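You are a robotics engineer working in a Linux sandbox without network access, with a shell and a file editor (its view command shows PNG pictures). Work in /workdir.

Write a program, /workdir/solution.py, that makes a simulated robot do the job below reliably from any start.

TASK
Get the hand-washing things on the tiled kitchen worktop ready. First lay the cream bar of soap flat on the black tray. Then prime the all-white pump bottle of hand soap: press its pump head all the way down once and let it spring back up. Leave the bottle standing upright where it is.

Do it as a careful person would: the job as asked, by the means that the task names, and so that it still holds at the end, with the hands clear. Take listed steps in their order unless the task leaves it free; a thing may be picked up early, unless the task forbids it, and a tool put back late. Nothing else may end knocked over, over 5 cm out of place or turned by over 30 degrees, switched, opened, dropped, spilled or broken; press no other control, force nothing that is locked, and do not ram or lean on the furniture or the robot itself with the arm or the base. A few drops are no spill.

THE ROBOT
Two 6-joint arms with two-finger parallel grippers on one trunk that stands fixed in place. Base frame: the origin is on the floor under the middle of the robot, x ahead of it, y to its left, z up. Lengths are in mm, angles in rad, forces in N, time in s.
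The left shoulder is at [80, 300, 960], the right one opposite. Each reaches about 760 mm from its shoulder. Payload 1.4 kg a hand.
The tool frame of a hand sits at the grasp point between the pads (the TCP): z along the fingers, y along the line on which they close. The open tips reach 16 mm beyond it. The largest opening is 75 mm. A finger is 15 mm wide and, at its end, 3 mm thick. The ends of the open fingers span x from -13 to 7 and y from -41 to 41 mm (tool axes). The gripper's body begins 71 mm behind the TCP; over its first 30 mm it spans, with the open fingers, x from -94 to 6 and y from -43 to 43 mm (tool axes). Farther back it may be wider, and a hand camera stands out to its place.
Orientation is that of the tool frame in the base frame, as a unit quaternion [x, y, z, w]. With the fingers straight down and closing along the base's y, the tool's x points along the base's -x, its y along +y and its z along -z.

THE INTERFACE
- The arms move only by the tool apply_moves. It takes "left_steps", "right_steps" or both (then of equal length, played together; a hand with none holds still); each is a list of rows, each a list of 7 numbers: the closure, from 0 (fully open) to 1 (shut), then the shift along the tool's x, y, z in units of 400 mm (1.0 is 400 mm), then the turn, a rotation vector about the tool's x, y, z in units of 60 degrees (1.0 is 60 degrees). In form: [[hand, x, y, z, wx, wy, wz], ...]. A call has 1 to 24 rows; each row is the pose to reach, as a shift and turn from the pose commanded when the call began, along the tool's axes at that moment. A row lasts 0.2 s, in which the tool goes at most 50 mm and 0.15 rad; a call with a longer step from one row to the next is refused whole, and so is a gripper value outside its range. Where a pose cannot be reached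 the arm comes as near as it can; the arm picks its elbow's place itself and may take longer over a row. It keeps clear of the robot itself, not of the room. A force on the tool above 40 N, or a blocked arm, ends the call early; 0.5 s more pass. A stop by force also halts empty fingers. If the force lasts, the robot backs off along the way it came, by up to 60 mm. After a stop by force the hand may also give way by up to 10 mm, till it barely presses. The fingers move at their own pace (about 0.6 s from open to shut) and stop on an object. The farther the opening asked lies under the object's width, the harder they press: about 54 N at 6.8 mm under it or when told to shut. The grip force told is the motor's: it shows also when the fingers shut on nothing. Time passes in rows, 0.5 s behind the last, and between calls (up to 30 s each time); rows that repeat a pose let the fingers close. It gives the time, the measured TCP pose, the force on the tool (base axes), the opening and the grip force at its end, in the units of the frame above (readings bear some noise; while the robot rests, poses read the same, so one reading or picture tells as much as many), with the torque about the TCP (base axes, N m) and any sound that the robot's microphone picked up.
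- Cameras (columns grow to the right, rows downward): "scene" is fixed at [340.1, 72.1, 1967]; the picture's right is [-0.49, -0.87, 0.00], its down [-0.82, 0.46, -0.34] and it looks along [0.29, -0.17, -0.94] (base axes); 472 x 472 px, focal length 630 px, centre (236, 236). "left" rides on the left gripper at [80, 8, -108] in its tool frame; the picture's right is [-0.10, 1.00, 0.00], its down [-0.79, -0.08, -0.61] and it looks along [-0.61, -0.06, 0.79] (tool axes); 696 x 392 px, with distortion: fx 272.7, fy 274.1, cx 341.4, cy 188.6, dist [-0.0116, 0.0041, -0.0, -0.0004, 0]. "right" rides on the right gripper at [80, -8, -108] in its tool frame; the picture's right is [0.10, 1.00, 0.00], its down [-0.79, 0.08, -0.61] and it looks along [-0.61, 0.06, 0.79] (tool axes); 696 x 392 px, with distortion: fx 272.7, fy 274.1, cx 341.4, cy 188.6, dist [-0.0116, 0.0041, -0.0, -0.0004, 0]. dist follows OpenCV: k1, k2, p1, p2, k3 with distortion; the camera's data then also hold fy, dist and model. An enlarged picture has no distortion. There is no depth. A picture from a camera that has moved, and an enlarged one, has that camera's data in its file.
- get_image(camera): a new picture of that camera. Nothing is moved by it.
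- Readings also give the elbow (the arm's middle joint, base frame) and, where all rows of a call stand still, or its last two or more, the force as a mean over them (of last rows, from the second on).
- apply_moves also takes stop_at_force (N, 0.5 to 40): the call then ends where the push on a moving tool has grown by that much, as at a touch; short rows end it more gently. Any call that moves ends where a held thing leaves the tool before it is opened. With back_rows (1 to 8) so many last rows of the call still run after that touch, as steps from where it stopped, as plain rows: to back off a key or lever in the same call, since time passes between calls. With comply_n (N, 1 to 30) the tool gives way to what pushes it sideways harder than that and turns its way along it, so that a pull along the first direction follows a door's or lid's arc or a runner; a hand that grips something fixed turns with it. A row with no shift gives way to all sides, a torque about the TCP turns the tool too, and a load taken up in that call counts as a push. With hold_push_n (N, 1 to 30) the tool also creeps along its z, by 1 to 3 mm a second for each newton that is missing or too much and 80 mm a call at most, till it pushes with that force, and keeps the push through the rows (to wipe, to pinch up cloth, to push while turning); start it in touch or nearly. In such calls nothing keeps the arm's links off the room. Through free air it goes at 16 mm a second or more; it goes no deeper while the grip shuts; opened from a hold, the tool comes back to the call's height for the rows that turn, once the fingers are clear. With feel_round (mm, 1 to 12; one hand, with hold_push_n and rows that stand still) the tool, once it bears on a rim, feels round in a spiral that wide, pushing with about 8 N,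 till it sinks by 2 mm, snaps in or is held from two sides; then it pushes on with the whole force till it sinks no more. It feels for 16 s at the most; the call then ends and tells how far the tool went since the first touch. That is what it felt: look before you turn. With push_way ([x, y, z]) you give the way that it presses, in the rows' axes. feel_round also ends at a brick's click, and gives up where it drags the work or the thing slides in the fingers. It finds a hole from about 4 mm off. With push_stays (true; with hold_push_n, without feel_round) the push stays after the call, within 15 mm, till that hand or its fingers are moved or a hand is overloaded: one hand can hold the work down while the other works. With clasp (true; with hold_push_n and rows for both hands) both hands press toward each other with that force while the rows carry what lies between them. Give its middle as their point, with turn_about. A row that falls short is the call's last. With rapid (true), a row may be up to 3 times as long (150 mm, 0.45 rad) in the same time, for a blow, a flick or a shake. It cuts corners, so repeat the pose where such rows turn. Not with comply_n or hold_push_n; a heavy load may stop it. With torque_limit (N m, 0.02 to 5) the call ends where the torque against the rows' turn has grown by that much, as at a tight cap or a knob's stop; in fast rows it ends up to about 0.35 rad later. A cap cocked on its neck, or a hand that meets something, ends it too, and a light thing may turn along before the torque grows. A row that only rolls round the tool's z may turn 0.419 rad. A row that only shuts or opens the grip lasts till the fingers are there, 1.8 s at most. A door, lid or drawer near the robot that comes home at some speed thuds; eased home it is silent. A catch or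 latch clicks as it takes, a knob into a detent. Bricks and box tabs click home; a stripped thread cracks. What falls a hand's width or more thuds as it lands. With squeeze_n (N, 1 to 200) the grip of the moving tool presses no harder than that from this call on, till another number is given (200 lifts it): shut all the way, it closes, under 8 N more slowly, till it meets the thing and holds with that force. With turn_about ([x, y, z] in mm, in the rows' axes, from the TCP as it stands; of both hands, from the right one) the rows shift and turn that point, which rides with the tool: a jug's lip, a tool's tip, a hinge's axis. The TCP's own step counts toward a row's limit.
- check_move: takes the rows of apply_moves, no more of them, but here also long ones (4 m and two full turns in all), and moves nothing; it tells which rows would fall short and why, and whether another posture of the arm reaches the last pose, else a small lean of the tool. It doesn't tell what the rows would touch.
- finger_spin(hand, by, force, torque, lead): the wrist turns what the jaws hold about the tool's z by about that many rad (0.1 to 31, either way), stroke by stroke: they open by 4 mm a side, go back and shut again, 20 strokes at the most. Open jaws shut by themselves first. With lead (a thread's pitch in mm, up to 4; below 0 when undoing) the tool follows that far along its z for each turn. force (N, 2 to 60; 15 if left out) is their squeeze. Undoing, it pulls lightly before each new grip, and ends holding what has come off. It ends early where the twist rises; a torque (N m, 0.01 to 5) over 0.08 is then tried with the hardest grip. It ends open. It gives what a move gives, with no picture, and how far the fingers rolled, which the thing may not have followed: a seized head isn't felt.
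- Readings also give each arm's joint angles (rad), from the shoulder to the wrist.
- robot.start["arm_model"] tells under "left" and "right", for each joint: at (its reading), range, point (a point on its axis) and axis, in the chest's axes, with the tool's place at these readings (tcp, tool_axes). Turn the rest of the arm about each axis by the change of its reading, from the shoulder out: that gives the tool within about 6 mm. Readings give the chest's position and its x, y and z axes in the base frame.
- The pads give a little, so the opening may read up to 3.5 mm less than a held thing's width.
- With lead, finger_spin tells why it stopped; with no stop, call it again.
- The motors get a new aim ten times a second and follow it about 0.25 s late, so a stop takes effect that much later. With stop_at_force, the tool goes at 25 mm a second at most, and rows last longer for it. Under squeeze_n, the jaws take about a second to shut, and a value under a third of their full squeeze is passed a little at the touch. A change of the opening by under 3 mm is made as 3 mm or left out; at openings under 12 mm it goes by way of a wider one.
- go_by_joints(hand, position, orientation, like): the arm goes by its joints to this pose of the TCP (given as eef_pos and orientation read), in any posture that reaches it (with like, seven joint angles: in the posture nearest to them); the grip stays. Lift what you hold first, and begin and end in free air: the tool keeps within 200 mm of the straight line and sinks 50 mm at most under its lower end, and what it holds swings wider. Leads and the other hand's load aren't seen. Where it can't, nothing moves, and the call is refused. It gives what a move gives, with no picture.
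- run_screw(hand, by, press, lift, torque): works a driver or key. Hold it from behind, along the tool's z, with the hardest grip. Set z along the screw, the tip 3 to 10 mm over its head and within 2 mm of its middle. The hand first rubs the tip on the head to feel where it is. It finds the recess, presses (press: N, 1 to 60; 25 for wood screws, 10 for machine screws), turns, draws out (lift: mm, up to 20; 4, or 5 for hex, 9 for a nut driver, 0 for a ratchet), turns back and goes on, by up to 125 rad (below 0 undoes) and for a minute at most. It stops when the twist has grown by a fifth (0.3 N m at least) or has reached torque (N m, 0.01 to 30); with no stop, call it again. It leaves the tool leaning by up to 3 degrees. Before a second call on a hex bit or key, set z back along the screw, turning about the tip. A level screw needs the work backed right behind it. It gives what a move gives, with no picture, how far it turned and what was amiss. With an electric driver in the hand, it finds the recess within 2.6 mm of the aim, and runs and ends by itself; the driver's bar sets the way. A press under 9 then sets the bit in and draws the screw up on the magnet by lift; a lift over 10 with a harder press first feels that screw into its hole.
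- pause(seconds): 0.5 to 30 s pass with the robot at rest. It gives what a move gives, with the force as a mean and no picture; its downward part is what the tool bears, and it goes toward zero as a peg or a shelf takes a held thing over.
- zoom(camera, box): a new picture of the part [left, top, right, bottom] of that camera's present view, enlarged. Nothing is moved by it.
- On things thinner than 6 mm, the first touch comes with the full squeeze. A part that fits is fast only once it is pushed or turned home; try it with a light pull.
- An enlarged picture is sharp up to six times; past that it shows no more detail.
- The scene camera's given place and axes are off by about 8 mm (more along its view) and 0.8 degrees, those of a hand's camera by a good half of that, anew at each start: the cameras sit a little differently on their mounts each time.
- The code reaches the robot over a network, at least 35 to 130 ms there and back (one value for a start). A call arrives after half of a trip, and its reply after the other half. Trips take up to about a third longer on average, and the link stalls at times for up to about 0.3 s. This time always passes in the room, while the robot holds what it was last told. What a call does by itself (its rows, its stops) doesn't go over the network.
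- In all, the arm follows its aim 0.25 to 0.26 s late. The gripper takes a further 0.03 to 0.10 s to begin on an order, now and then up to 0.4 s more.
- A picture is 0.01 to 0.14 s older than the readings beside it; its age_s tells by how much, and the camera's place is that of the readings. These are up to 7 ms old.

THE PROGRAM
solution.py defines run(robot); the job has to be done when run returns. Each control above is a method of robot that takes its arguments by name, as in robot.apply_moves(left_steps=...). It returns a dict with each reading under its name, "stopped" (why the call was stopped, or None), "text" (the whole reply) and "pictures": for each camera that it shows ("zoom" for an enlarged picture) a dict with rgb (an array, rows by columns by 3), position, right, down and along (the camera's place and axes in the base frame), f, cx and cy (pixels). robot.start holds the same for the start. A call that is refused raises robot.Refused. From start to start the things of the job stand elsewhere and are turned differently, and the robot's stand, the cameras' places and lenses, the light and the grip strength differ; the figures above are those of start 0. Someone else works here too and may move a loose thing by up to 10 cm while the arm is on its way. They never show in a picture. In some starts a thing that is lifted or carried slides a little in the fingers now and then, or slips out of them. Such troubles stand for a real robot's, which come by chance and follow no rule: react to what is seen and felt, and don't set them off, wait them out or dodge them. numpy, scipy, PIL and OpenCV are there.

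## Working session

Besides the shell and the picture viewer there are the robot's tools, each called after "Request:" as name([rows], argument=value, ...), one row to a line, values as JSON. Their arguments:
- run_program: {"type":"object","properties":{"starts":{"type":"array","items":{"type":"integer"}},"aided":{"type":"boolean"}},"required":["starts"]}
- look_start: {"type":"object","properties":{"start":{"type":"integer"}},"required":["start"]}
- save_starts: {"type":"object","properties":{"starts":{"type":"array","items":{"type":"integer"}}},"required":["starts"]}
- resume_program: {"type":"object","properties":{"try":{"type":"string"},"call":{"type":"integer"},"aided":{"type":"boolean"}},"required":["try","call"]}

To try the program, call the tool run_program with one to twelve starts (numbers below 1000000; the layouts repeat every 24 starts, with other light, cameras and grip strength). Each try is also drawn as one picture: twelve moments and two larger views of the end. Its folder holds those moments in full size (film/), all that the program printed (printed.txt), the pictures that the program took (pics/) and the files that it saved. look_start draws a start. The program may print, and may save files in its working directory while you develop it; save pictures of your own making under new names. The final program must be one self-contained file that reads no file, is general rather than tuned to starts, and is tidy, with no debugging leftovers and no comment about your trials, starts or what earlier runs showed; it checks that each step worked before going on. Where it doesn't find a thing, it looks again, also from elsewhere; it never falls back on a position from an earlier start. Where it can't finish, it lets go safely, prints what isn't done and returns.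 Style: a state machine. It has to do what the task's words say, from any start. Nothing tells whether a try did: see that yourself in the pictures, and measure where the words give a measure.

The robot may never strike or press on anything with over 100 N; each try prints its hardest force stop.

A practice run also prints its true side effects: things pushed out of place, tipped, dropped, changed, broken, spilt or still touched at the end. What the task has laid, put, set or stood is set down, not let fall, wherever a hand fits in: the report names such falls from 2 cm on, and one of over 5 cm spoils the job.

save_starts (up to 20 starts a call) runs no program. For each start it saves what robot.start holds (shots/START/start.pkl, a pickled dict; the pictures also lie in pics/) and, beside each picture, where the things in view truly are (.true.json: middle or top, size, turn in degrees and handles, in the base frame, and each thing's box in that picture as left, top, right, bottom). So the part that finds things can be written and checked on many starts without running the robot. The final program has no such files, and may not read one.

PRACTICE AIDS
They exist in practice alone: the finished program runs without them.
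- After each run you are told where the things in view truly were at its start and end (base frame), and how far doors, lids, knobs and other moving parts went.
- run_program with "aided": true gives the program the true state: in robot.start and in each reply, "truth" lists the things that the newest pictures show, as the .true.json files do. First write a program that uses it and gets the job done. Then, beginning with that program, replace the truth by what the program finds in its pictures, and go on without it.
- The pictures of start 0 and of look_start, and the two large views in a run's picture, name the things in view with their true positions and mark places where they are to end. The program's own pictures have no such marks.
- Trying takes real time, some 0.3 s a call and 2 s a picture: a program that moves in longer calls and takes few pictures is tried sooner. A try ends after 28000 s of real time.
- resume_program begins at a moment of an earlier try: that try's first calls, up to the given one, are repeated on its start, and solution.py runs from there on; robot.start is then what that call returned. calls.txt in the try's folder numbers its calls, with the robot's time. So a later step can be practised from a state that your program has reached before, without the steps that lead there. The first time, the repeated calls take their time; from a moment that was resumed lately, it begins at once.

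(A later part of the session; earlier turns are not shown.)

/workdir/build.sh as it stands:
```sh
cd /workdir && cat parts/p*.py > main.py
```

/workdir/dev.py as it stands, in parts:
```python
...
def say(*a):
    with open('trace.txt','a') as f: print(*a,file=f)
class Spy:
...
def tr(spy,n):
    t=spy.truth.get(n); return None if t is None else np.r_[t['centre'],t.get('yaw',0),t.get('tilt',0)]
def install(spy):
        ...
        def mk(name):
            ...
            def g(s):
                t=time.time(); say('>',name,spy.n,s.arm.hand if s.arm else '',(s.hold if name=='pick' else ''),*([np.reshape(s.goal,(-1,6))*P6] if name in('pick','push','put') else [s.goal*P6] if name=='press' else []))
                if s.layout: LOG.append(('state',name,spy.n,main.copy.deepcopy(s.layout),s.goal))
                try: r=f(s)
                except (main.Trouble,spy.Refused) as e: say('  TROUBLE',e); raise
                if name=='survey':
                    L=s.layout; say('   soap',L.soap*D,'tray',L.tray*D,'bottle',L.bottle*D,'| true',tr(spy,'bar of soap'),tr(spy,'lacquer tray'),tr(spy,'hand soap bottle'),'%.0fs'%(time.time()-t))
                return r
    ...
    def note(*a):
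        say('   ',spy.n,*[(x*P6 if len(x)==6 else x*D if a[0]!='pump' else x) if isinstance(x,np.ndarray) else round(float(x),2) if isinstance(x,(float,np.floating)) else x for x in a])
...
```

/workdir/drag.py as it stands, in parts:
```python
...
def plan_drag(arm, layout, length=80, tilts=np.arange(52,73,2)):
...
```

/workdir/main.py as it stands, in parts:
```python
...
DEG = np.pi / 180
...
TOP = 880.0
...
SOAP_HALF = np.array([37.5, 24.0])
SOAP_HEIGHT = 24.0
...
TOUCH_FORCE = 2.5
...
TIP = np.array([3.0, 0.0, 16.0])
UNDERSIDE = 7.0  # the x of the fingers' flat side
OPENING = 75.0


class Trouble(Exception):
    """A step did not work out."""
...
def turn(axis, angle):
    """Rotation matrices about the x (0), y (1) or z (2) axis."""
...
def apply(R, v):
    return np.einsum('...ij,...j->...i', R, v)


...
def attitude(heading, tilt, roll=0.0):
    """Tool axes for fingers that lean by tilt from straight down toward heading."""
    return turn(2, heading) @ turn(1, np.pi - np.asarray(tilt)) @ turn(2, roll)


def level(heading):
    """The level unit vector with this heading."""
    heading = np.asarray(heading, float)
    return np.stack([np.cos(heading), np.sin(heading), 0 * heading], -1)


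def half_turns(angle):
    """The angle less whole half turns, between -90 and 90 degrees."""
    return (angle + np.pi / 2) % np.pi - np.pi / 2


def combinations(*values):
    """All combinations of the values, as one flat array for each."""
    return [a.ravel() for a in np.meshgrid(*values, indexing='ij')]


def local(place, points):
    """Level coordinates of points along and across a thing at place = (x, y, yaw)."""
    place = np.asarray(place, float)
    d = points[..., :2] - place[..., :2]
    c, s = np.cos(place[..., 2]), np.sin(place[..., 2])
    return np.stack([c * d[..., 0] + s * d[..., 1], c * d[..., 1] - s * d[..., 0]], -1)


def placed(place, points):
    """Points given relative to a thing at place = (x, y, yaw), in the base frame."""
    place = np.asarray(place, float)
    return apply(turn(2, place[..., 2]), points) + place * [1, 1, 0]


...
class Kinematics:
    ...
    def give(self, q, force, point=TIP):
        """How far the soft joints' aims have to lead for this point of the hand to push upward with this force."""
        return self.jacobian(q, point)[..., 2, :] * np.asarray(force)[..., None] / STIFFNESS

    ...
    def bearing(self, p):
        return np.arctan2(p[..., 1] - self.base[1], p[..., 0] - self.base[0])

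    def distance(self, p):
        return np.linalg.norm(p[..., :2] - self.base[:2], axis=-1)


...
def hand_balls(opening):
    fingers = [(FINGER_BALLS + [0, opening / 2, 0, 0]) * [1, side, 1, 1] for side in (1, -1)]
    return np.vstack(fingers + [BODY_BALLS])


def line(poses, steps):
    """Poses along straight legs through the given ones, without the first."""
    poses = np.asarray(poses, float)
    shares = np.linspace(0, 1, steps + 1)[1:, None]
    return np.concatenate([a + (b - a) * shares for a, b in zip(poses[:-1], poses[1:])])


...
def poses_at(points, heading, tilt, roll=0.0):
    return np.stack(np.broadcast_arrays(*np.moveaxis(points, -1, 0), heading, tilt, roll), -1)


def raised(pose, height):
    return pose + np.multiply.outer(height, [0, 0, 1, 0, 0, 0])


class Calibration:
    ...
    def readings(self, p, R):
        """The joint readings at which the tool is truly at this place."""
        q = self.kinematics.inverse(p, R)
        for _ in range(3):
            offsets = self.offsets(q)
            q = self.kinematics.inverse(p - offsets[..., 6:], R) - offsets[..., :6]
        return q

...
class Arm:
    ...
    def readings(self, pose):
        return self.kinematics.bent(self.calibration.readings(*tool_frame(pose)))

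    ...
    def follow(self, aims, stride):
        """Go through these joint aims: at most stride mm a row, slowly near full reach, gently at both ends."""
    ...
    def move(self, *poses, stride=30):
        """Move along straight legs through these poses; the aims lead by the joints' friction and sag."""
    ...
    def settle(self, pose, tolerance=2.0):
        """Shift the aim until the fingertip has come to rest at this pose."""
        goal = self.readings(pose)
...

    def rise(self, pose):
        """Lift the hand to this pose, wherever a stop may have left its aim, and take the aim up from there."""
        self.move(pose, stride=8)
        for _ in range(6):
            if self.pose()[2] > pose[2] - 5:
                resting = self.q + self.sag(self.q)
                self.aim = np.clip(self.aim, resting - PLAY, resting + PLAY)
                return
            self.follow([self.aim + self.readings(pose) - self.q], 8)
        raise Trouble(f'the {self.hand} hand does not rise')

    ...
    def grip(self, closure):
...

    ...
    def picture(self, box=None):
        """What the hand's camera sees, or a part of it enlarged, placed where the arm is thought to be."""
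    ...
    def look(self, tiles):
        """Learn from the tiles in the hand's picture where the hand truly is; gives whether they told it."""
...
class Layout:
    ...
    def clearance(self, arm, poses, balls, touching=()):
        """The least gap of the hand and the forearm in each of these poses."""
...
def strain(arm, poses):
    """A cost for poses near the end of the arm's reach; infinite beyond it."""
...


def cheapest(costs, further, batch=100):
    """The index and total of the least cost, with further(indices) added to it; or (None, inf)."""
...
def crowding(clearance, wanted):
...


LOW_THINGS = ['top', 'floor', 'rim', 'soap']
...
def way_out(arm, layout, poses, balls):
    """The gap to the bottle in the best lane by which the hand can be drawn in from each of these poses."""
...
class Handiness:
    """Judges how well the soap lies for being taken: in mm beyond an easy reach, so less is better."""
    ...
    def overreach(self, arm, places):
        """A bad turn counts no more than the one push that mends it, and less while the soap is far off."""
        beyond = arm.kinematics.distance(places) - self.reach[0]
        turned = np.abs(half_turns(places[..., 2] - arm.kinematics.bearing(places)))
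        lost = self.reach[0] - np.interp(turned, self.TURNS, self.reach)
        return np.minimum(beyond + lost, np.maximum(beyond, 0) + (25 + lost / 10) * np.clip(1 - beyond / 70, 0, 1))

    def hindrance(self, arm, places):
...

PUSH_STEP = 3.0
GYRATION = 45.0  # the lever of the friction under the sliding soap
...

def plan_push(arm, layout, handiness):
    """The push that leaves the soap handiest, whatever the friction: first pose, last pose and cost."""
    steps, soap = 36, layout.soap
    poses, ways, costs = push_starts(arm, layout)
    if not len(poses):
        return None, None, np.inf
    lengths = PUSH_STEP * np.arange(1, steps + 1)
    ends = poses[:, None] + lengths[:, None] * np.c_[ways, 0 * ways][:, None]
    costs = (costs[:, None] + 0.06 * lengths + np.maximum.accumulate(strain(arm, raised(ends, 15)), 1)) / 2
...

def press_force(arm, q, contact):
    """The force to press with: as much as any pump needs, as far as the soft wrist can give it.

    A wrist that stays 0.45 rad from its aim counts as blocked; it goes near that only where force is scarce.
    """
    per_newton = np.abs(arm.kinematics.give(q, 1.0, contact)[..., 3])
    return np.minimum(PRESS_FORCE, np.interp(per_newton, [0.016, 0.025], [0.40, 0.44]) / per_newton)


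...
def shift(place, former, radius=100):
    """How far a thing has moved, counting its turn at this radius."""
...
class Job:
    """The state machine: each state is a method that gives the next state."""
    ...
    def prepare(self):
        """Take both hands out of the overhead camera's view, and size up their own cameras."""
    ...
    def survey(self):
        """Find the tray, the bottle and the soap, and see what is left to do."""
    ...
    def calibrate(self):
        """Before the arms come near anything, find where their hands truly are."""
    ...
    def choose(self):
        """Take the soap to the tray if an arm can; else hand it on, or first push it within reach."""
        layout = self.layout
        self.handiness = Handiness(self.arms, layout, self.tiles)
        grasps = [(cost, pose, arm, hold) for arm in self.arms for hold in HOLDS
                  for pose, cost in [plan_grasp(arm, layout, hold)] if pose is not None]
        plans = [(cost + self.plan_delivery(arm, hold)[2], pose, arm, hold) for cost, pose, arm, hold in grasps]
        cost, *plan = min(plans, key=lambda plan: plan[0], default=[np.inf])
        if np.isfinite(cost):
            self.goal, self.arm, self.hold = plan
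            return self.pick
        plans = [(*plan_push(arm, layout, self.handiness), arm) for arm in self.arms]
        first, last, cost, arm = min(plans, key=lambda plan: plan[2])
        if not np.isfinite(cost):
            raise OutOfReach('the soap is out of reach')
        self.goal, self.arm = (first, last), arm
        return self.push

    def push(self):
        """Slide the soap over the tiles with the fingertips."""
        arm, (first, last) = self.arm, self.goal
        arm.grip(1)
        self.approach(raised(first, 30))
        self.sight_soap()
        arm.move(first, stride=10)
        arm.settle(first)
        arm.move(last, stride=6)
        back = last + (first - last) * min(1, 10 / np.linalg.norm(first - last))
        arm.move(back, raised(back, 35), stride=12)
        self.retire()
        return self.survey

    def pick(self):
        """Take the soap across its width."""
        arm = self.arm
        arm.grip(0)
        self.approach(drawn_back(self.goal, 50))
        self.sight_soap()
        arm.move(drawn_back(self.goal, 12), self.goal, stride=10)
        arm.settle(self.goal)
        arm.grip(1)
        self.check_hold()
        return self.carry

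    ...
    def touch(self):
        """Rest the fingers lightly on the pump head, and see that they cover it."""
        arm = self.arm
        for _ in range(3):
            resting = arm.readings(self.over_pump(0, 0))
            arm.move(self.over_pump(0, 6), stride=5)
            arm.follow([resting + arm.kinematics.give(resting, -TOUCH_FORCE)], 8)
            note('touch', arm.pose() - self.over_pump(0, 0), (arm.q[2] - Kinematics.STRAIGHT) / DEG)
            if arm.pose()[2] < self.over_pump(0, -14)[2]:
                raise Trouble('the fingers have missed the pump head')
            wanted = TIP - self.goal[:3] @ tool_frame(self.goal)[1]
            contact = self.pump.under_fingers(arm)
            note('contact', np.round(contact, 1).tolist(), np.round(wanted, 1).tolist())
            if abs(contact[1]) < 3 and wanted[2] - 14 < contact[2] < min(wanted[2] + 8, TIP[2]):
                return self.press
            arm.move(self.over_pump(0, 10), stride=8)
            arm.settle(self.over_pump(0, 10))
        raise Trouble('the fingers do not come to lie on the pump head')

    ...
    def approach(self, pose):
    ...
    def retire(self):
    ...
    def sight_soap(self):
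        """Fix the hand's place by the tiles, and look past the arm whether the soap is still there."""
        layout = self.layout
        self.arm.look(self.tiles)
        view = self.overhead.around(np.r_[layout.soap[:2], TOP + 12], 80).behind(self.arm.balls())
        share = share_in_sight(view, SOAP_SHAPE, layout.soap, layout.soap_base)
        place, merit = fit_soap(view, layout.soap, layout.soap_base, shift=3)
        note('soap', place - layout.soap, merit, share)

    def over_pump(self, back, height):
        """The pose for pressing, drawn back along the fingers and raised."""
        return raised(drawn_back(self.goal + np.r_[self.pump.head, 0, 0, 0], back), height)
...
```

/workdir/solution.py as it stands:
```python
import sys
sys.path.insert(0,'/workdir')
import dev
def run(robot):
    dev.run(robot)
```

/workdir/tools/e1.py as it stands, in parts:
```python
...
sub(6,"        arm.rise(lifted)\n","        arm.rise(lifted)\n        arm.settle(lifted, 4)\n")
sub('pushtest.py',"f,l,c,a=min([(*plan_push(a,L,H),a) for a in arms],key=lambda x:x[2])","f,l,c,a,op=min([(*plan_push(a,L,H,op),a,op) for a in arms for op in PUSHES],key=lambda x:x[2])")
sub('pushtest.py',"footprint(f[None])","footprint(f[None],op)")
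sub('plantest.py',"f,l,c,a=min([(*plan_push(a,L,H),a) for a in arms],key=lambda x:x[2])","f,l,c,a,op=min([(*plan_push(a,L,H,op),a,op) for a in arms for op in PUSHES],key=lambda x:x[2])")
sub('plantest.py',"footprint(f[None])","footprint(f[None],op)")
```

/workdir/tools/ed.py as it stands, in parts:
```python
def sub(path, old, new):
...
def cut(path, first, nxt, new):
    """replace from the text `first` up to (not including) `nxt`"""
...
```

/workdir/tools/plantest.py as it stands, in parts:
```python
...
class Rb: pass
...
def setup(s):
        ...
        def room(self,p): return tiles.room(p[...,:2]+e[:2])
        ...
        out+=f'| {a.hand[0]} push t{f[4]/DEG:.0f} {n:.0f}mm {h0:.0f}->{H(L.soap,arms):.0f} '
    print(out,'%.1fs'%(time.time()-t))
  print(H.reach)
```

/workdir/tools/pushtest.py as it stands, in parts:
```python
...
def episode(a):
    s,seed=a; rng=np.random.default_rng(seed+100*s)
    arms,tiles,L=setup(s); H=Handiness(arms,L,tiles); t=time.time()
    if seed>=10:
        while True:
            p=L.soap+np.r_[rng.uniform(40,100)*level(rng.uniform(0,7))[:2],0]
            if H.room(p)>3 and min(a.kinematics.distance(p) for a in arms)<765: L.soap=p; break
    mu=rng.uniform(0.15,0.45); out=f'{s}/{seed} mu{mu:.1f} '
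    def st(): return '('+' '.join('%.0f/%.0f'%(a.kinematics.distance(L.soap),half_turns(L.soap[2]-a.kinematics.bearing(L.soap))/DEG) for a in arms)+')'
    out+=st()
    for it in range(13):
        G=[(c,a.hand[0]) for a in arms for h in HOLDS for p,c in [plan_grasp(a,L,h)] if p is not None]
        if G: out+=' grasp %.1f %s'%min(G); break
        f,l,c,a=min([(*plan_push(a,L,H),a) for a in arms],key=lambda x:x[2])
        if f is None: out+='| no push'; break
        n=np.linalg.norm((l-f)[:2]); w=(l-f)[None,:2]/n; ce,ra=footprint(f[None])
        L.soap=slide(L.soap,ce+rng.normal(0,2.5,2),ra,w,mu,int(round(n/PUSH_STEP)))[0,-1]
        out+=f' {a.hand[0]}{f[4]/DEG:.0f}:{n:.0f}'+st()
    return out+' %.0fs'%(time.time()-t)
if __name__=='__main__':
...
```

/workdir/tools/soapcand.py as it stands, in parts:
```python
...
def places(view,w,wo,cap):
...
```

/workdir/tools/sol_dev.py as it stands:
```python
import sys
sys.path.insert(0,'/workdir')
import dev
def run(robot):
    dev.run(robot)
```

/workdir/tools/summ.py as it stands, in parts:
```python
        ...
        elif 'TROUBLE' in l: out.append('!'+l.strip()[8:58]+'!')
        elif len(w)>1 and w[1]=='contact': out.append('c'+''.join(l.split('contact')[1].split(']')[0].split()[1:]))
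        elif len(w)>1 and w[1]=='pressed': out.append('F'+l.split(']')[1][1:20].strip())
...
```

```bash
cd /workdir && cat > exp_drag.py <<'E'
import sys
sys.path.insert(0,'/workdir')
import dev, main
from main import *
from drag import plan_drag
def exp(robot):
    J=Job(robot); J.prepare(); J.survey(); J.calibrate(); J.survey()
    for F,n in (4,30),(2,30),(6,30),(4,30):
        L=J.layout; plans=[(*plan_drag(a,L,n),a) for a in J.arms]
        plans=[p for p in plans if p[0] is not None]
        if not plans: dev.say('M no plan'); break
        pose,way,contact,cost,txt,arm=max(plans,key=lambda p:p[-1].kinematics.distance(p[0])); K=arm.kinematics; J.arm=arm
        arm.grip(1); J.approach(raised(pose,25)); arm.look(J.tiles); t0=dev.tr(robot,'bar of soap')
        arm.move(raised(pose,10),stride=8); arm.settle(raised(pose,10))
        r=arm.readings(pose); arm.follow([r+K.give(r,-F,contact)],4); z=arm.pose()-pose; arm.picture()
        ps=pose+np.linspace(0,n,9)[1:,None]*np.r_[way,0,0,0]
        g=arm.readings(ps); arm.follow(g+K.give(g,-F+0*g[:,0],contact),6); end=arm.pose()-pose; arm.picture()
        arm.move(raised(arm.pose(),25),stride=8); J.retire(); J.survey(); t1=dev.tr(robot,'bar of soap')
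        dev.say('M F',F,arm.hand,txt,'touch',z[:3],'tip moved %.0f dz %.0f'%(end[:3]@way,end[2]),'soap moved %.0f side %.0f yaw %.0f'%((t1-t0)[:3]@way,np.cross(way,(t1-t0)[:3])[2],(t1-t0)[3]))
def run(robot):
    dev.run(robot,exp)
E
cp exp_drag.py solution.py
```

```text
(no output)
```

Request:
run_program(starts=[8,14], aided=true)

```text
start 8: the program ran to its end; ended at 165 s after 111 calls; force stops 0; side effects: none; picture: runs/044_start8/film.png
truly, at the start (base frame, mm): bar of soap middle [769.0, 171.0, 892.0], turned -94.0 degrees; tea tray top [623.0, -199.0, 886.0], turned -55.0 degrees; hand soap pump middle [648.0, -233.0, 1051.0], slid to -0.0 (shut 0.0, open 13.0); left burner knob middle [507.0, -430.0, 780.0], turned to -0.0 degrees (shut 0.0, open 150.0); lacquer tray middle [623.0, -199.0, 890.0], turned -55.0 degrees; rear burner knob middle [507.0, -430.0, 700.0], turned to 0.0 degrees (shut 0.0, open 150.0); hand soap bottle middle [652.0, -240.0, 957.0], turned -145.0 degrees; chopstick drawer middle [702.0, -61.0, 767.0], slid to 0.0 (shut 0.0, open 400.0); right sink cupboard door middle [523.0, 448.0, 505.0], turned to 0.0 degrees (shut 0.0, open 100.0); fish grill drawer middle [602.0, -655.0, 704.0], slid to 0.0 (shut 0.0, open 320.0)
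truly, at the end (base frame, mm): bar of soap middle [676.0, 175.0, 892.0], turned -90.0 degrees; tea tray top [623.0, -199.0, 886.0], turned -55.0 degrees; hand soap pump middle [648.0, -233.0, 1051.0], slid to -0.0 (shut 0.0, open 13.0); left burner knob middle [507.0, -430.0, 780.0], turned to -0.0 degrees (shut 0.0, open 150.0); hand soap bottle middle [652.0, -240.0, 957.0], turned -145.0 degrees; lacquer tray middle [623.0, -199.0, 890.0], turned -55.0 degrees; rear burner knob middle [507.0, -430.0, 700.0], turned to 0.0 degrees (shut 0.0, open 150.0)
truly, parts that move: hand soap pump slides from 0 (shut) to 13 (open) mm: -0 at the start, -0 to -0 on the way, -0 at the end; left burner knob turns from 0 (shut) to 150 (open) degrees: -0 at the start, -0 to -0 on the way, -0 at the end; rear burner knob turns from 0 (shut) to 150 (open) degrees: 0 at the start, 0 to 0 on the way, 0 at the end; chopstick drawer slides from 0 (shut) to 400 (open) mm: 0 at the start, 0 to 0 on the way, 0 at the end; right sink cupboard door turns from 0 (shut) to 100 (open) degrees: 0 at the start, 0 to 0 on the way, 0 at the end; fish grill drawer slides from 0 (shut) to 320 (open) mm: 0 at the start, 0 to 0 on the way, 0 at the end

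start 14: the program ran to its end; ended at 181 s after 116 calls; force stops 0; side effects: none; picture: runs/044_start14/film.png
truly, at the start (base frame, mm): bar of soap middle [765.0, 109.0, 892.0], turned -111.0 degrees; tea tray top [699.0, -100.0, 885.0], turned -10.0 degrees; hand soap pump middle [740.0, -107.0, 1050.0], slid to -0.0 (shut 0.0, open 13.0); left burner knob middle [507.0, -430.0, 780.0], turned to 0.0 degrees (shut 0.0, open 150.0); rear burner knob middle [507.0, -430.0, 700.0], turned to -0.0 degrees (shut 0.0, open 150.0); lacquer tray middle [699.0, -100.0, 889.0], turned -10.0 degrees; chopstick drawer middle [702.0, -61.0, 767.0], slid to 0.0 (shut 0.0, open 400.0); hand soap bottle middle [748.0, -108.0, 957.0], turned -100.0 degrees; right sink cupboard door middle [523.0, 448.0, 505.0], turned to 0.0 degrees (shut 0.0, open 100.0); fish grill drawer middle [602.0, -655.0, 704.0], slid to 0.0 (shut 0.0, open 320.0)
truly, at the end (base frame, mm): bar of soap middle [713.0, 121.0, 892.0], turned -112.0 degrees; tea tray top [699.0, -100.0, 885.0], turned -10.0 degrees; hand soap pump middle [740.0, -107.0, 1050.0], slid to -0.0 (shut 0.0, open 13.0); left burner knob middle [507.0, -430.0, 780.0], turned to 0.0 degrees (shut 0.0, open 150.0); rear burner knob middle [507.0, -430.0, 700.0], turned to -0.0 degrees (shut 0.0, open 150.0); lacquer tray middle [699.0, -100.0, 889.0], turned -10.0 degrees
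truly, parts that move: hand soap pump slides from 0 (shut) to 13 (open) mm: -0 at the start, -0 to -0 on the way, -0 at the end; left burner knob turns from 0 (shut) to 150 (open) degrees: 0 at the start, 0 to 0 on the way, 0 at the end; rear burner knob turns from 0 (shut) to 150 (open) degrees: -0 at the start, -0 to -0 on the way, -0 at the end; chopstick drawer slides from 0 (shut) to 400 (open) mm: 0 at the start, 0 to 0 on the way, 0 at the end; right sink cupboard door turns from 0 (shut) to 100 (open) degrees: 0 at the start, 0 to 0 on the way, 0 at the end; fish grill drawer slides from 0 (shut) to 320 (open) mm: 0 at the start, 0 to 0 on the way, 0 at the end
```

```bash
cd /workdir && grep -h -e '^M' -e Trace -e Error -e STOP runs/044_start*/trace.txt
```

```text
M F 4 left slope 14 facing 1.00 aside 1 beyond 16 swing -14 r 750 touch [-0.7 -1.3 -1.1] tip moved 28 dz -2 soap moved 26 side -1 yaw -1
M F 2 left slope 20 facing 0.99 aside 1 beyond 16 swing 7 r 725 touch [ 1.6 -0.7  2.2] tip moved 26 dz 3 soap moved 25 side 2 yaw 1
M F 6 right slope 11 facing 0.59 aside 26 beyond 12 swing -21 r 773 touch [-6.3 -4.3 -5.3] tip moved 29 dz -4 soap moved 1 side -1 yaw -1
M F 4 right slope 9 facing 0.59 aside 26 beyond 8 swing -21 r 769 touch [-0.  -1.4 -3.3] tip moved 27 dz -1 soap moved 1 side 0 yaw 0
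M F 4 left slope 16 facing 0.99 aside 2 beyond 16 swing -14 r 736 touch [-0.6 -0.2 -0.1] tip moved 27 dz -0 soap moved 26 side 2 yaw 1
M F 2 left slope 20 facing 0.99 aside 0 beyond 16 swing 0 r 712 touch [-0.9 -0.1  2.7] tip moved 24 dz 3 soap moved 20 side 3 yaw 3
M F 6 left slope 22 facing 0.98 aside 1 beyond 16 swing 7 r 693 touch [-0.8  0.2 -1.1] tip moved 26 dz -1 soap moved 24 side 5 yaw 0
M F 4 left slope 20 facing 0.98 aside 1 beyond 16 swing 14 r 666 touch [-2.3  0.   1.1] tip moved 25 dz 1 soap moved 22 side 4 yaw 0
```

```bash
cd /workdir && cp -r parts parts_push && cd tools && python3 - <<'E'
from ed import *
cut(5,"PUSH_STEP = 3.0","def press_force",'''DRAG_FORCE = 4.5
DRAG_LENGTHS = np.arange(20, 161, 10.0)


def top_edges(soap):
    """Points along the four rounded edges of the soap's top, and the headings in which they face."""
    half = SOAP_HALF - 7.5
    sides = [(k * np.pi / 2, half[k % 2], along) for k in range(4)
             for along in np.linspace(-1, 1, 15 if k % 2 else 5) * (half[1 - k % 2] - 7)]
    facing, out, along = np.transpose(sides)
    points = apply(turn(2, facing), np.c_[out, along, np.full(len(out), TOP + SOAP_HEIGHT)])
    return placed(soap, points), facing + soap[2]


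def hooks(arm, layout):
    """Poses with the lower of the shut fingers sloping down over a far edge of the soap.

    Gives the poses, the points of the edge, the headings in which those face, and costs.
    """
    points, facings = top_edges(layout.soap)
    edge, swing, tilt, roll, beyond = combinations(range(len(points)), np.arange(-28, 29, 7) * DEG,
                                                   np.arange(54, 75, 2) * DEG, np.radians([-84, 84]), [16, 11, 7])
    heading = arm.kinematics.bearing(layout.soap) + swing
    contact = np.c_[np.full(len(edge), UNDERSIDE), -np.sign(roll) * (1.4 + TAPER * beyond), TIP[2] - beyond]
    poses = poses_at(points[edge] + apply(attitude(heading, tilt, roll), TIP - contact), heading, tilt, roll)
    across = np.cos(facings[edge] - heading)
    slope = (np.pi / 2 - tilt - TAPER) / np.maximum(across, 0.3)
    costs = (np.maximum(0.33 - slope, 0) / 0.06) ** 2 + ((16 - beyond) / 3) ** 2 + 6 * (1 - across) + strain(arm, poses)
    usable = (across > 0.35) & np.isfinite(costs)
    return poses[usable], points[edge][usable], facings[edge][usable], costs[usable]


def plan_drag(arm, layout, handiness):
    """The drag that leaves the soap handiest: first pose, last pose and cost."""
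    soap, balls = layout.soap, hand_balls(0)
    poses, points, facings, costs = hooks(arm, layout)
    usable = layout.clearance(arm, raised(poses, -3), balls, ['soap']) >= 0
    poses, points, facings, costs = poses[usable], points[usable], facings[usable], costs[usable]
    headings = np.arange(0, 360, 10) * DEG
    shifts = DRAG_LENGTHS[:, None] * level(headings)[:, None]
    cramped = np.maximum.accumulate(np.maximum(min(handiness.room(soap) - 1, 10) - handiness.room(soap + shifts), 0), 1)
    outcomes = handiness(soap + shifts, handiness.arms) + 10 * cramped + 0.06 * DRAG_LENGTHS
    outcomes[outcomes > max(handiness(soap, handiness.arms) - 5, 30)] = np.inf
    slant = np.abs((headings - facings[:, None]) % (2 * np.pi) - np.pi)
    aside = local(np.c_[np.tile(soap[:2], (len(headings), 1)), headings], points[:, None])[..., 1]
    costs = np.where(slant < 36 * DEG, costs[:, None] + (slant / (12 * DEG)) ** 2 + (aside / 8) ** 2, np.inf)
    costs = 2 * costs[..., None] + outcomes

    def ends(k):
        hook, heading, length = np.unravel_index(k, costs.shape)
        return poses[hook], poses[hook] + np.pad(shifts[heading, length], [(0, 0)] * np.ndim(k) + [(0, 3)])

    def further(k):
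        first, last = ends(k)
        way = first + np.multiply.outer(np.linspace(0, 1, 7), last - first)
        costs = 2 * crowding(layout.clearance(arm, raised(way, -3), balls, ['soap']).min(0), 6)
        costs += np.where(np.isfinite(strain(arm, way)).all(0), 0, np.inf)
        free = np.isfinite(costs)
        for end in first[free], last[free]:
            costs[free] += crowding(way_out(arm, layout, raised(end, 20), balls), 8)
        return costs

    best, cost = cheapest(costs.ravel(), further, 300)
    return (None, None, cost) if best is None else (*ends(best), cost)


''')
sub(1,"OPENING = 75.0\n","TAPER = 0.17  # the slope of a finger's outer side near its tip\nOPENING = 75.0\n")
s=open('pushtest.py').read()
s=s.replace("plan_push","plan_drag")
a=s.index("        n=np.linalg.norm"); b=s.index("    return out+")
s=s[:a]+"""        n=np.linalg.norm((l-f)[:2]); L.soap=L.soap+np.r_[(l-f)[:2]*0.92,rng.normal(0,0.1)]
        out+=f' {a.hand[0]}{f[4]/DEG:.0f}:{n:.0f}[{c-H(L.soap,arms):.0f}]'+st()
"""+s[b:]
open('dragtest.py','w').write(s)
E
cd .. && sh build.sh && cd tools && python3 - <<'E'
from plantest import *
arms,tiles,L=setup(9); H=Handiness(arms,L,tiles); print(H.reach)
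a=arms[1]; P,pts,f,c=hooks(a,L); print(len(P))
for k in np.argsort(c)[:6]: print(P[k]*P6,pts[k],'%.0f %.1f'%(f[k]/DEG,c[k]),[round(float(L.clearance(a,raised(P[k],-3),hand_balls(0),[x for x in LOW_THINGS+['bottle','pump'] if x!=n])),1) for n in('top','rim','bottle')])
E
time python3 dragtest.py "[(s,0) for s in range(24)]"
```

```text
[664. 662. 660. 658. 652. 646. 640. 630. 620. 610. 596. 582. 568. 552. 536. 518. 496. 460. 416.]
117
[784. -28. 903.  36.  72. -84.] [773. -41. 904.] -28 6.0 [7.1, -0.7, 29.8]
[784. -28. 904.  36.  74. -84.] [773. -41. 904.] -28 7.0 [4.2, -2.4, 28.6]
[780. -31. 904.  36.  72. -84.] [773. -41. 904.] -28 7.6 [7.8, -2.6, 24.8]
[786. -26. 904.  36.  74. -84.] [774. -38. 904.] -28 7.6 [4.2, 0.4, 31.6]
[782. -28. 904.  36.  72. -84.] [774. -38. 904.] -28 8.2 [7.8, -0.3, 27.7]
[780. -31. 904.  36.  70. -84.] [773. -41. 904.] -28 8.4 [11.0, 0.3, 26.1]
0/0 mu0.3 (635/-35 702/-88) grasp 3.4 l 0s
1/0 mu0.4 (516/8 652/-53) grasp 0.0 l 0s
2/0 mu0.3 (606/67 686/12) grasp 9.4 r 0s
3/0 mu0.4 (616/1 684/-54) grasp 0.5 l 0s
4/0 mu0.2 (639/46 684/-8) grasp 8.1 l 0s
5/0 mu0.3 (526/-12 640/-73) grasp 0.0 l 0s
6/0 mu0.2 (672/-37 675/-90) l56:120[3](583/-43 678/80) grasp 0.5 l 2s
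7/0 mu0.2 (629/12 733/-40) grasp 0.5 l 0s
8/0 mu0.3 (721/-84 851/52) l66:60[7](666/-82 806/51) l54:160[3](532/-75 676/47) grasp 2.6 l 2s
9/0 mu0.2 (775/86 765/40) r70:160[64](633/83 645/27) grasp 3.1 r 1s
10/0 mu0.3 (671/-37 725/-88) l54:110[-2](585/-45 715/81) grasp 0.5 l 2s
11/0 mu0.2 (672/-30 706/-82) grasp 10.2 l 0s
12/0 mu0.3 (587/-88 740/40) l64:160[26](536/-78 596/38) grasp 0.5 r 2s
13/0 mu0.4 (641/58 704/5) l60:110[7](554/47 697/-9) grasp 0.0 l 2s
14/0 mu0.3 (730/84 815/39) l66:70[13](666/-82 775/49) l54:160[-0](520/-80 677/41) grasp 3.3 l 2s
15/0 mu0.2 (573/-43 647/79) grasp 0.5 l 0s
16/0 mu0.3 (610/-18 671/-74) grasp 0.5 l 0s
17/0 mu0.2 (558/-67 646/54) grasp 3.1 l 0s
18/0 mu0.3 (679/-15 610/-70) grasp 7.3 l 0s
19/0 mu0.2 (632/44 787/-5) grasp 5.5 l 0s
20/0 mu0.3 (646/84 782/36) l58:140[8](529/-85 668/36) grasp 11.8 r 1s
21/0 mu0.2 (594/-45 705/80) grasp 1.2 l 0s
22/0 mu0.4 (659/6 745/-45) grasp 2.9 l 0s
23/0 mu0.4 (606/79 705/26) r64:110[6](577/-88 608/31) grasp 0.5 r 2s
real	0m28.908s
user	0m51.931s
sys	0m1.754s
```

```bash
cd /workdir/tools && python3 - <<'E'
from ed import *
cut(6,"    def push(self):","    def pick(self):",'''    def drag(self):
        """Hook a finger over the soap's far edge, and draw the soap along the tiles."""
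        arm, (first, last) = self.arm, self.goal
        arm.grip(1)
        self.approach(raised(first, 25))
        self.sight_soap()
        arm.move(raised(first, 10), stride=8)
        arm.settle(raised(first, 10))
        for pose in first, *line([first, last], int(np.linalg.norm(last - first) / 25) + 1):
            arm.bear_down(pose, DRAG_FORCE, stride=6)
            note('drag', arm.pose() - pose)
            if arm.pose()[2] < pose[2] - 10:
                raise Trouble('the finger has slipped off the soap')
        arm.move(raised(arm.pose(), 25), stride=8)
        self.retire()
        return self.survey

''')
sub(6,"plan_push(arm","plan_drag(arm")
sub(6,"return self.push","return self.drag")
sub(6,"or first push it within reach","or first drag it within reach")
sub(6,'''            resting = arm.readings(self.over_pump(0, 0))
            arm.move(self.over_pump(0, 6), stride=5)
            arm.follow([resting + arm.kinematics.give(resting, -TOUCH_FORCE)], 8)
''','''            arm.move(self.over_pump(0, 6), stride=5)
            arm.bear_down(self.over_pump(0, 0), TOUCH_FORCE, stride=8)
''')
sub(4,'''    def rise(self, pose):''','''    def bear_down(self, pose, force, stride):
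        """Aim so far below this pose that the fingers press with this force on what holds them there."""
        resting = self.readings(pose)
        self.follow([resting + self.kinematics.give(resting, -force)], stride)

    def rise(self, pose):''')
sub(6,'''        note('soap', place - layout.soap, merit, share)
''','''        note('soap', place - layout.soap, merit, share)
        if share > 0.35 and (merit < 0.1 or merit > 0.4 and shift(place, layout.soap, 30) > 9):
            raise Trouble('the soap has been moved')
''')
sub(5,"A bad turn counts no more than the one push that mends it, and less while the soap is far off.","How far the soap lies beyond where this arm takes it easily, turned as it is.")
sub(5,'''        beyond = arm.kinematics.distance(places) - self.reach[0]
        turned = np.abs(half_turns(places[..., 2] - arm.kinematics.bearing(places)))
        lost = self.reach[0] - np.interp(turned, self.TURNS, self.reach)
        return np.minimum(beyond + lost, np.maximum(beyond, 0) + (25 + lost / 10) * np.clip(1 - beyond / 70, 0, 1))
''','''        turned = np.abs(half_turns(places[..., 2] - arm.kinematics.bearing(places)))
        return arm.kinematics.distance(places) - np.interp(turned, self.TURNS, self.reach)
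''')
sub('/workdir/dev.py',"('pick','push','put')","('pick','drag','put')")
s=open('plantest.py').read()
s=s.replace("plan_push","plan_drag")
a=s.index("        n=np.linalg.norm((l-f)"); b=s.index("    print(out,")
s=s[:a]+"""        n=np.linalg.norm((l-f)[:2]); h0=H(L.soap,arms); L.soap=L.soap+np.r_[(l-f)[:2]*0.95,0]
        out+=f'| {a.hand[0]} drag t{f[4]/DEG:.0f} {n:.0f}mm {h0:.0f}->{H(L.soap,arms):.0f} '
"""+s[b:]
open('plantest.py','w').write(s)
E
cd .. && sh build.sh && cd tools && time python3 dragtest.py "[(s,k) for s in range(24) for k in (10,11,12,13)]" > /tmp/d.txt; grep -c . /tmp/d.txt; grep -e '\[' -e 'no push' /tmp/d.txt | sed 's/ mu0..//' | cut -c1-170
```

```text
96
0/12 (678/-38 756/-87) l58:120[8](609/-26 646/-83) grasp 0.5 l 2s
0/13 (727/-36 766/-83) l66:160[7](622/-27 620/-84) grasp 1.2 l 1s
4/10 (705/45 738/-4) l62:140[13](594/30 721/-23) grasp 0.5 l 2s
4/11 (683/44 725/-6) l54:130[6](594/37 733/-15) grasp 0.5 l 2s
6/11 (753/-36 716/-84) r66:60[66](705/-27 665/-79) l66:110[-16](611/-40 642/83) grasp 2.0 l 3s
8/10 (695/-77 777/55) l60:160[-5](556/-73 655/48) grasp 5.4 l 1s
8/11 (702/-77 777/56) l60:160[-4](563/-81 654/41) grasp 9.1 r 1s
8/12 (641/-83 791/49) l54:130[44](531/-67 687/56) grasp 0.5 l 1s
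8/13 (675/-81 795/52) l58:160[9](533/-74 679/48) grasp 2.5 l 1s
9/10 (810/89 758/44)| no push 0s
9/11 (750/81 792/35) l72:160[35](663/88 645/33) grasp 10.0 r 1s
9/12 (737/79 804/33) l70:160[19](645/90 657/35) l56:90[6](563/90 605/28) grasp 0.5 r 3s
9/13 (751/89 716/41) r62:160[8](606/88 612/29) grasp 0.5 r 2s
10/12 (724/-35 741/-84) l66:150[-12](613/-42 609/79) grasp 2.7 l 2s
10/13 (728/-43 813/-88) l66:160[22](598/-27 677/-83) grasp 0.5 l 1s
11/11 (703/-23 657/-75) l64:100[4](617/-23 635/-80) grasp 0.5 l 2s
11/13 (747/-35 803/-81) l72:160[16](621/-32 664/-88) grasp 2.0 l 1s
12/10 (555/-85 693/39) r62:150[-20](563/-61 578/56) grasp 1.5 l 2s
12/11 (654/-89 791/43) l60:160[5](534/-77 651/44) grasp 3.4 l 1s
12/12 (629/-85 736/44) l54:160[15](518/-76 595/39) grasp 0.5 r 2s
12/13 (635/-82 719/46) l56:150[6](518/-75 595/40) grasp 0.5 r 2s
13/10 (691/58 731/9) l58:150[-26](562/63 692/7) grasp 2.0 l 2s
13/11 (700/57 751/8) l60:160[9](564/50 710/-5) grasp 0.5 l 2s
13/12 (686/56 751/7) l60:140[-73](567/75 718/21) l66:120[-1](548/-87 616/31) grasp 1.2 r 3s
13/13 (695/56 758/7) l60:150[6](560/54 698/-1) grasp 0.5 l 2s
14/10 (652/87 735/36) l54:130[13](549/90 626/29) grasp 2.0 r 2s
14/11 (645/85 748/35) l60:120[20](548/84 649/25) grasp 3.5 r 2s
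14/12 (689/87 762/38) l60:160[-2](551/-85 640/35) grasp 4.2 r 1s
14/13 (653/85 755/35) l56:130[14](548/89 647/29) grasp 4.0 r 2s
16/13 (691/-21 748/-71) l60:90[2](614/-26 723/-78) grasp 0.5 l 2s
17/10 (609/-72 721/55) l60:100[-5](528/-69 640/50) grasp 0.7 l 3s
17/11 (603/-70 695/56) l54:80[16](534/-61 636/58) grasp 0.0 l 3s
17/12 (626/-67 684/59) l54:100[-1](534/-68 631/51) grasp 1.1 l 3s
17/13 (644/-67 695/60) r58:120[3](534/-67 631/52) grasp 0.7 l 3s
18/10 (725/-21 702/-71) r66:130[9](617/-21 677/-76) grasp 0.5 l 2s
18/11 (734/-16 660/-67) r58:130[-2](622/-26 626/-84) grasp 1.2 l 2s
19/12 (679/50 767/1) l56:120[-20](572/60 722/6) grasp 2.5 l 1s
19/13 (681/51 756/2) l60:120[-11](580/52 728/-1) grasp 1.2 l 1s
20/10 (627/89 730/37) l54:110[8](531/90 649/29) grasp 4.7 r 2s
20/11 (726/83 850/39) l66:160[-9](582/-87 731/40) l56:80[28](515/-79 667/41) grasp 2.0 l 3s
20/12 (583/85 736/32) l62:100[17](533/-84 644/36) grasp 5.0 r 2s
20/13 (597/-89 692/36) l58:130[24](479/-81 614/34) grasp 0.5 l 3s
21/10 (656/-48 763/83) l60:100[2](583/-43 675/80) grasp 0.5 l 2s
22/12 (740/3 826/-42) l74:120[55](630/3 745/-48) grasp 0.5 l 1s
22/13 (743/3 828/-42) l72:60[24](721/0 777/-47) l68:100[15](629/8 719/-45) grasp 0.5 l 2s
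23/10 (680/75 788/28) l60:160[-7](605/-86 642/37) grasp 6.6 r 1s
23/12 (674/79 755/29) l62:160[19](585/-86 608/33) grasp 0.6 r 2s
real	2m8.152s
user	4m3.706s
sys	0m6.185s
```

```bash
cd /workdir && cp tools/sol_dev.py solution.py && sed -i "s/elif len(w)>1 and w\[1\]=='contact'/elif len(w)>1 and w[1]=='drag': out.append('%d'%round(float(l.split('[')[1].split()[2])))\n        elif len(w)>1 and w[1]=='contact'/" tools/summ.py && python3 -c "import main"
```

```text
(no output)
```

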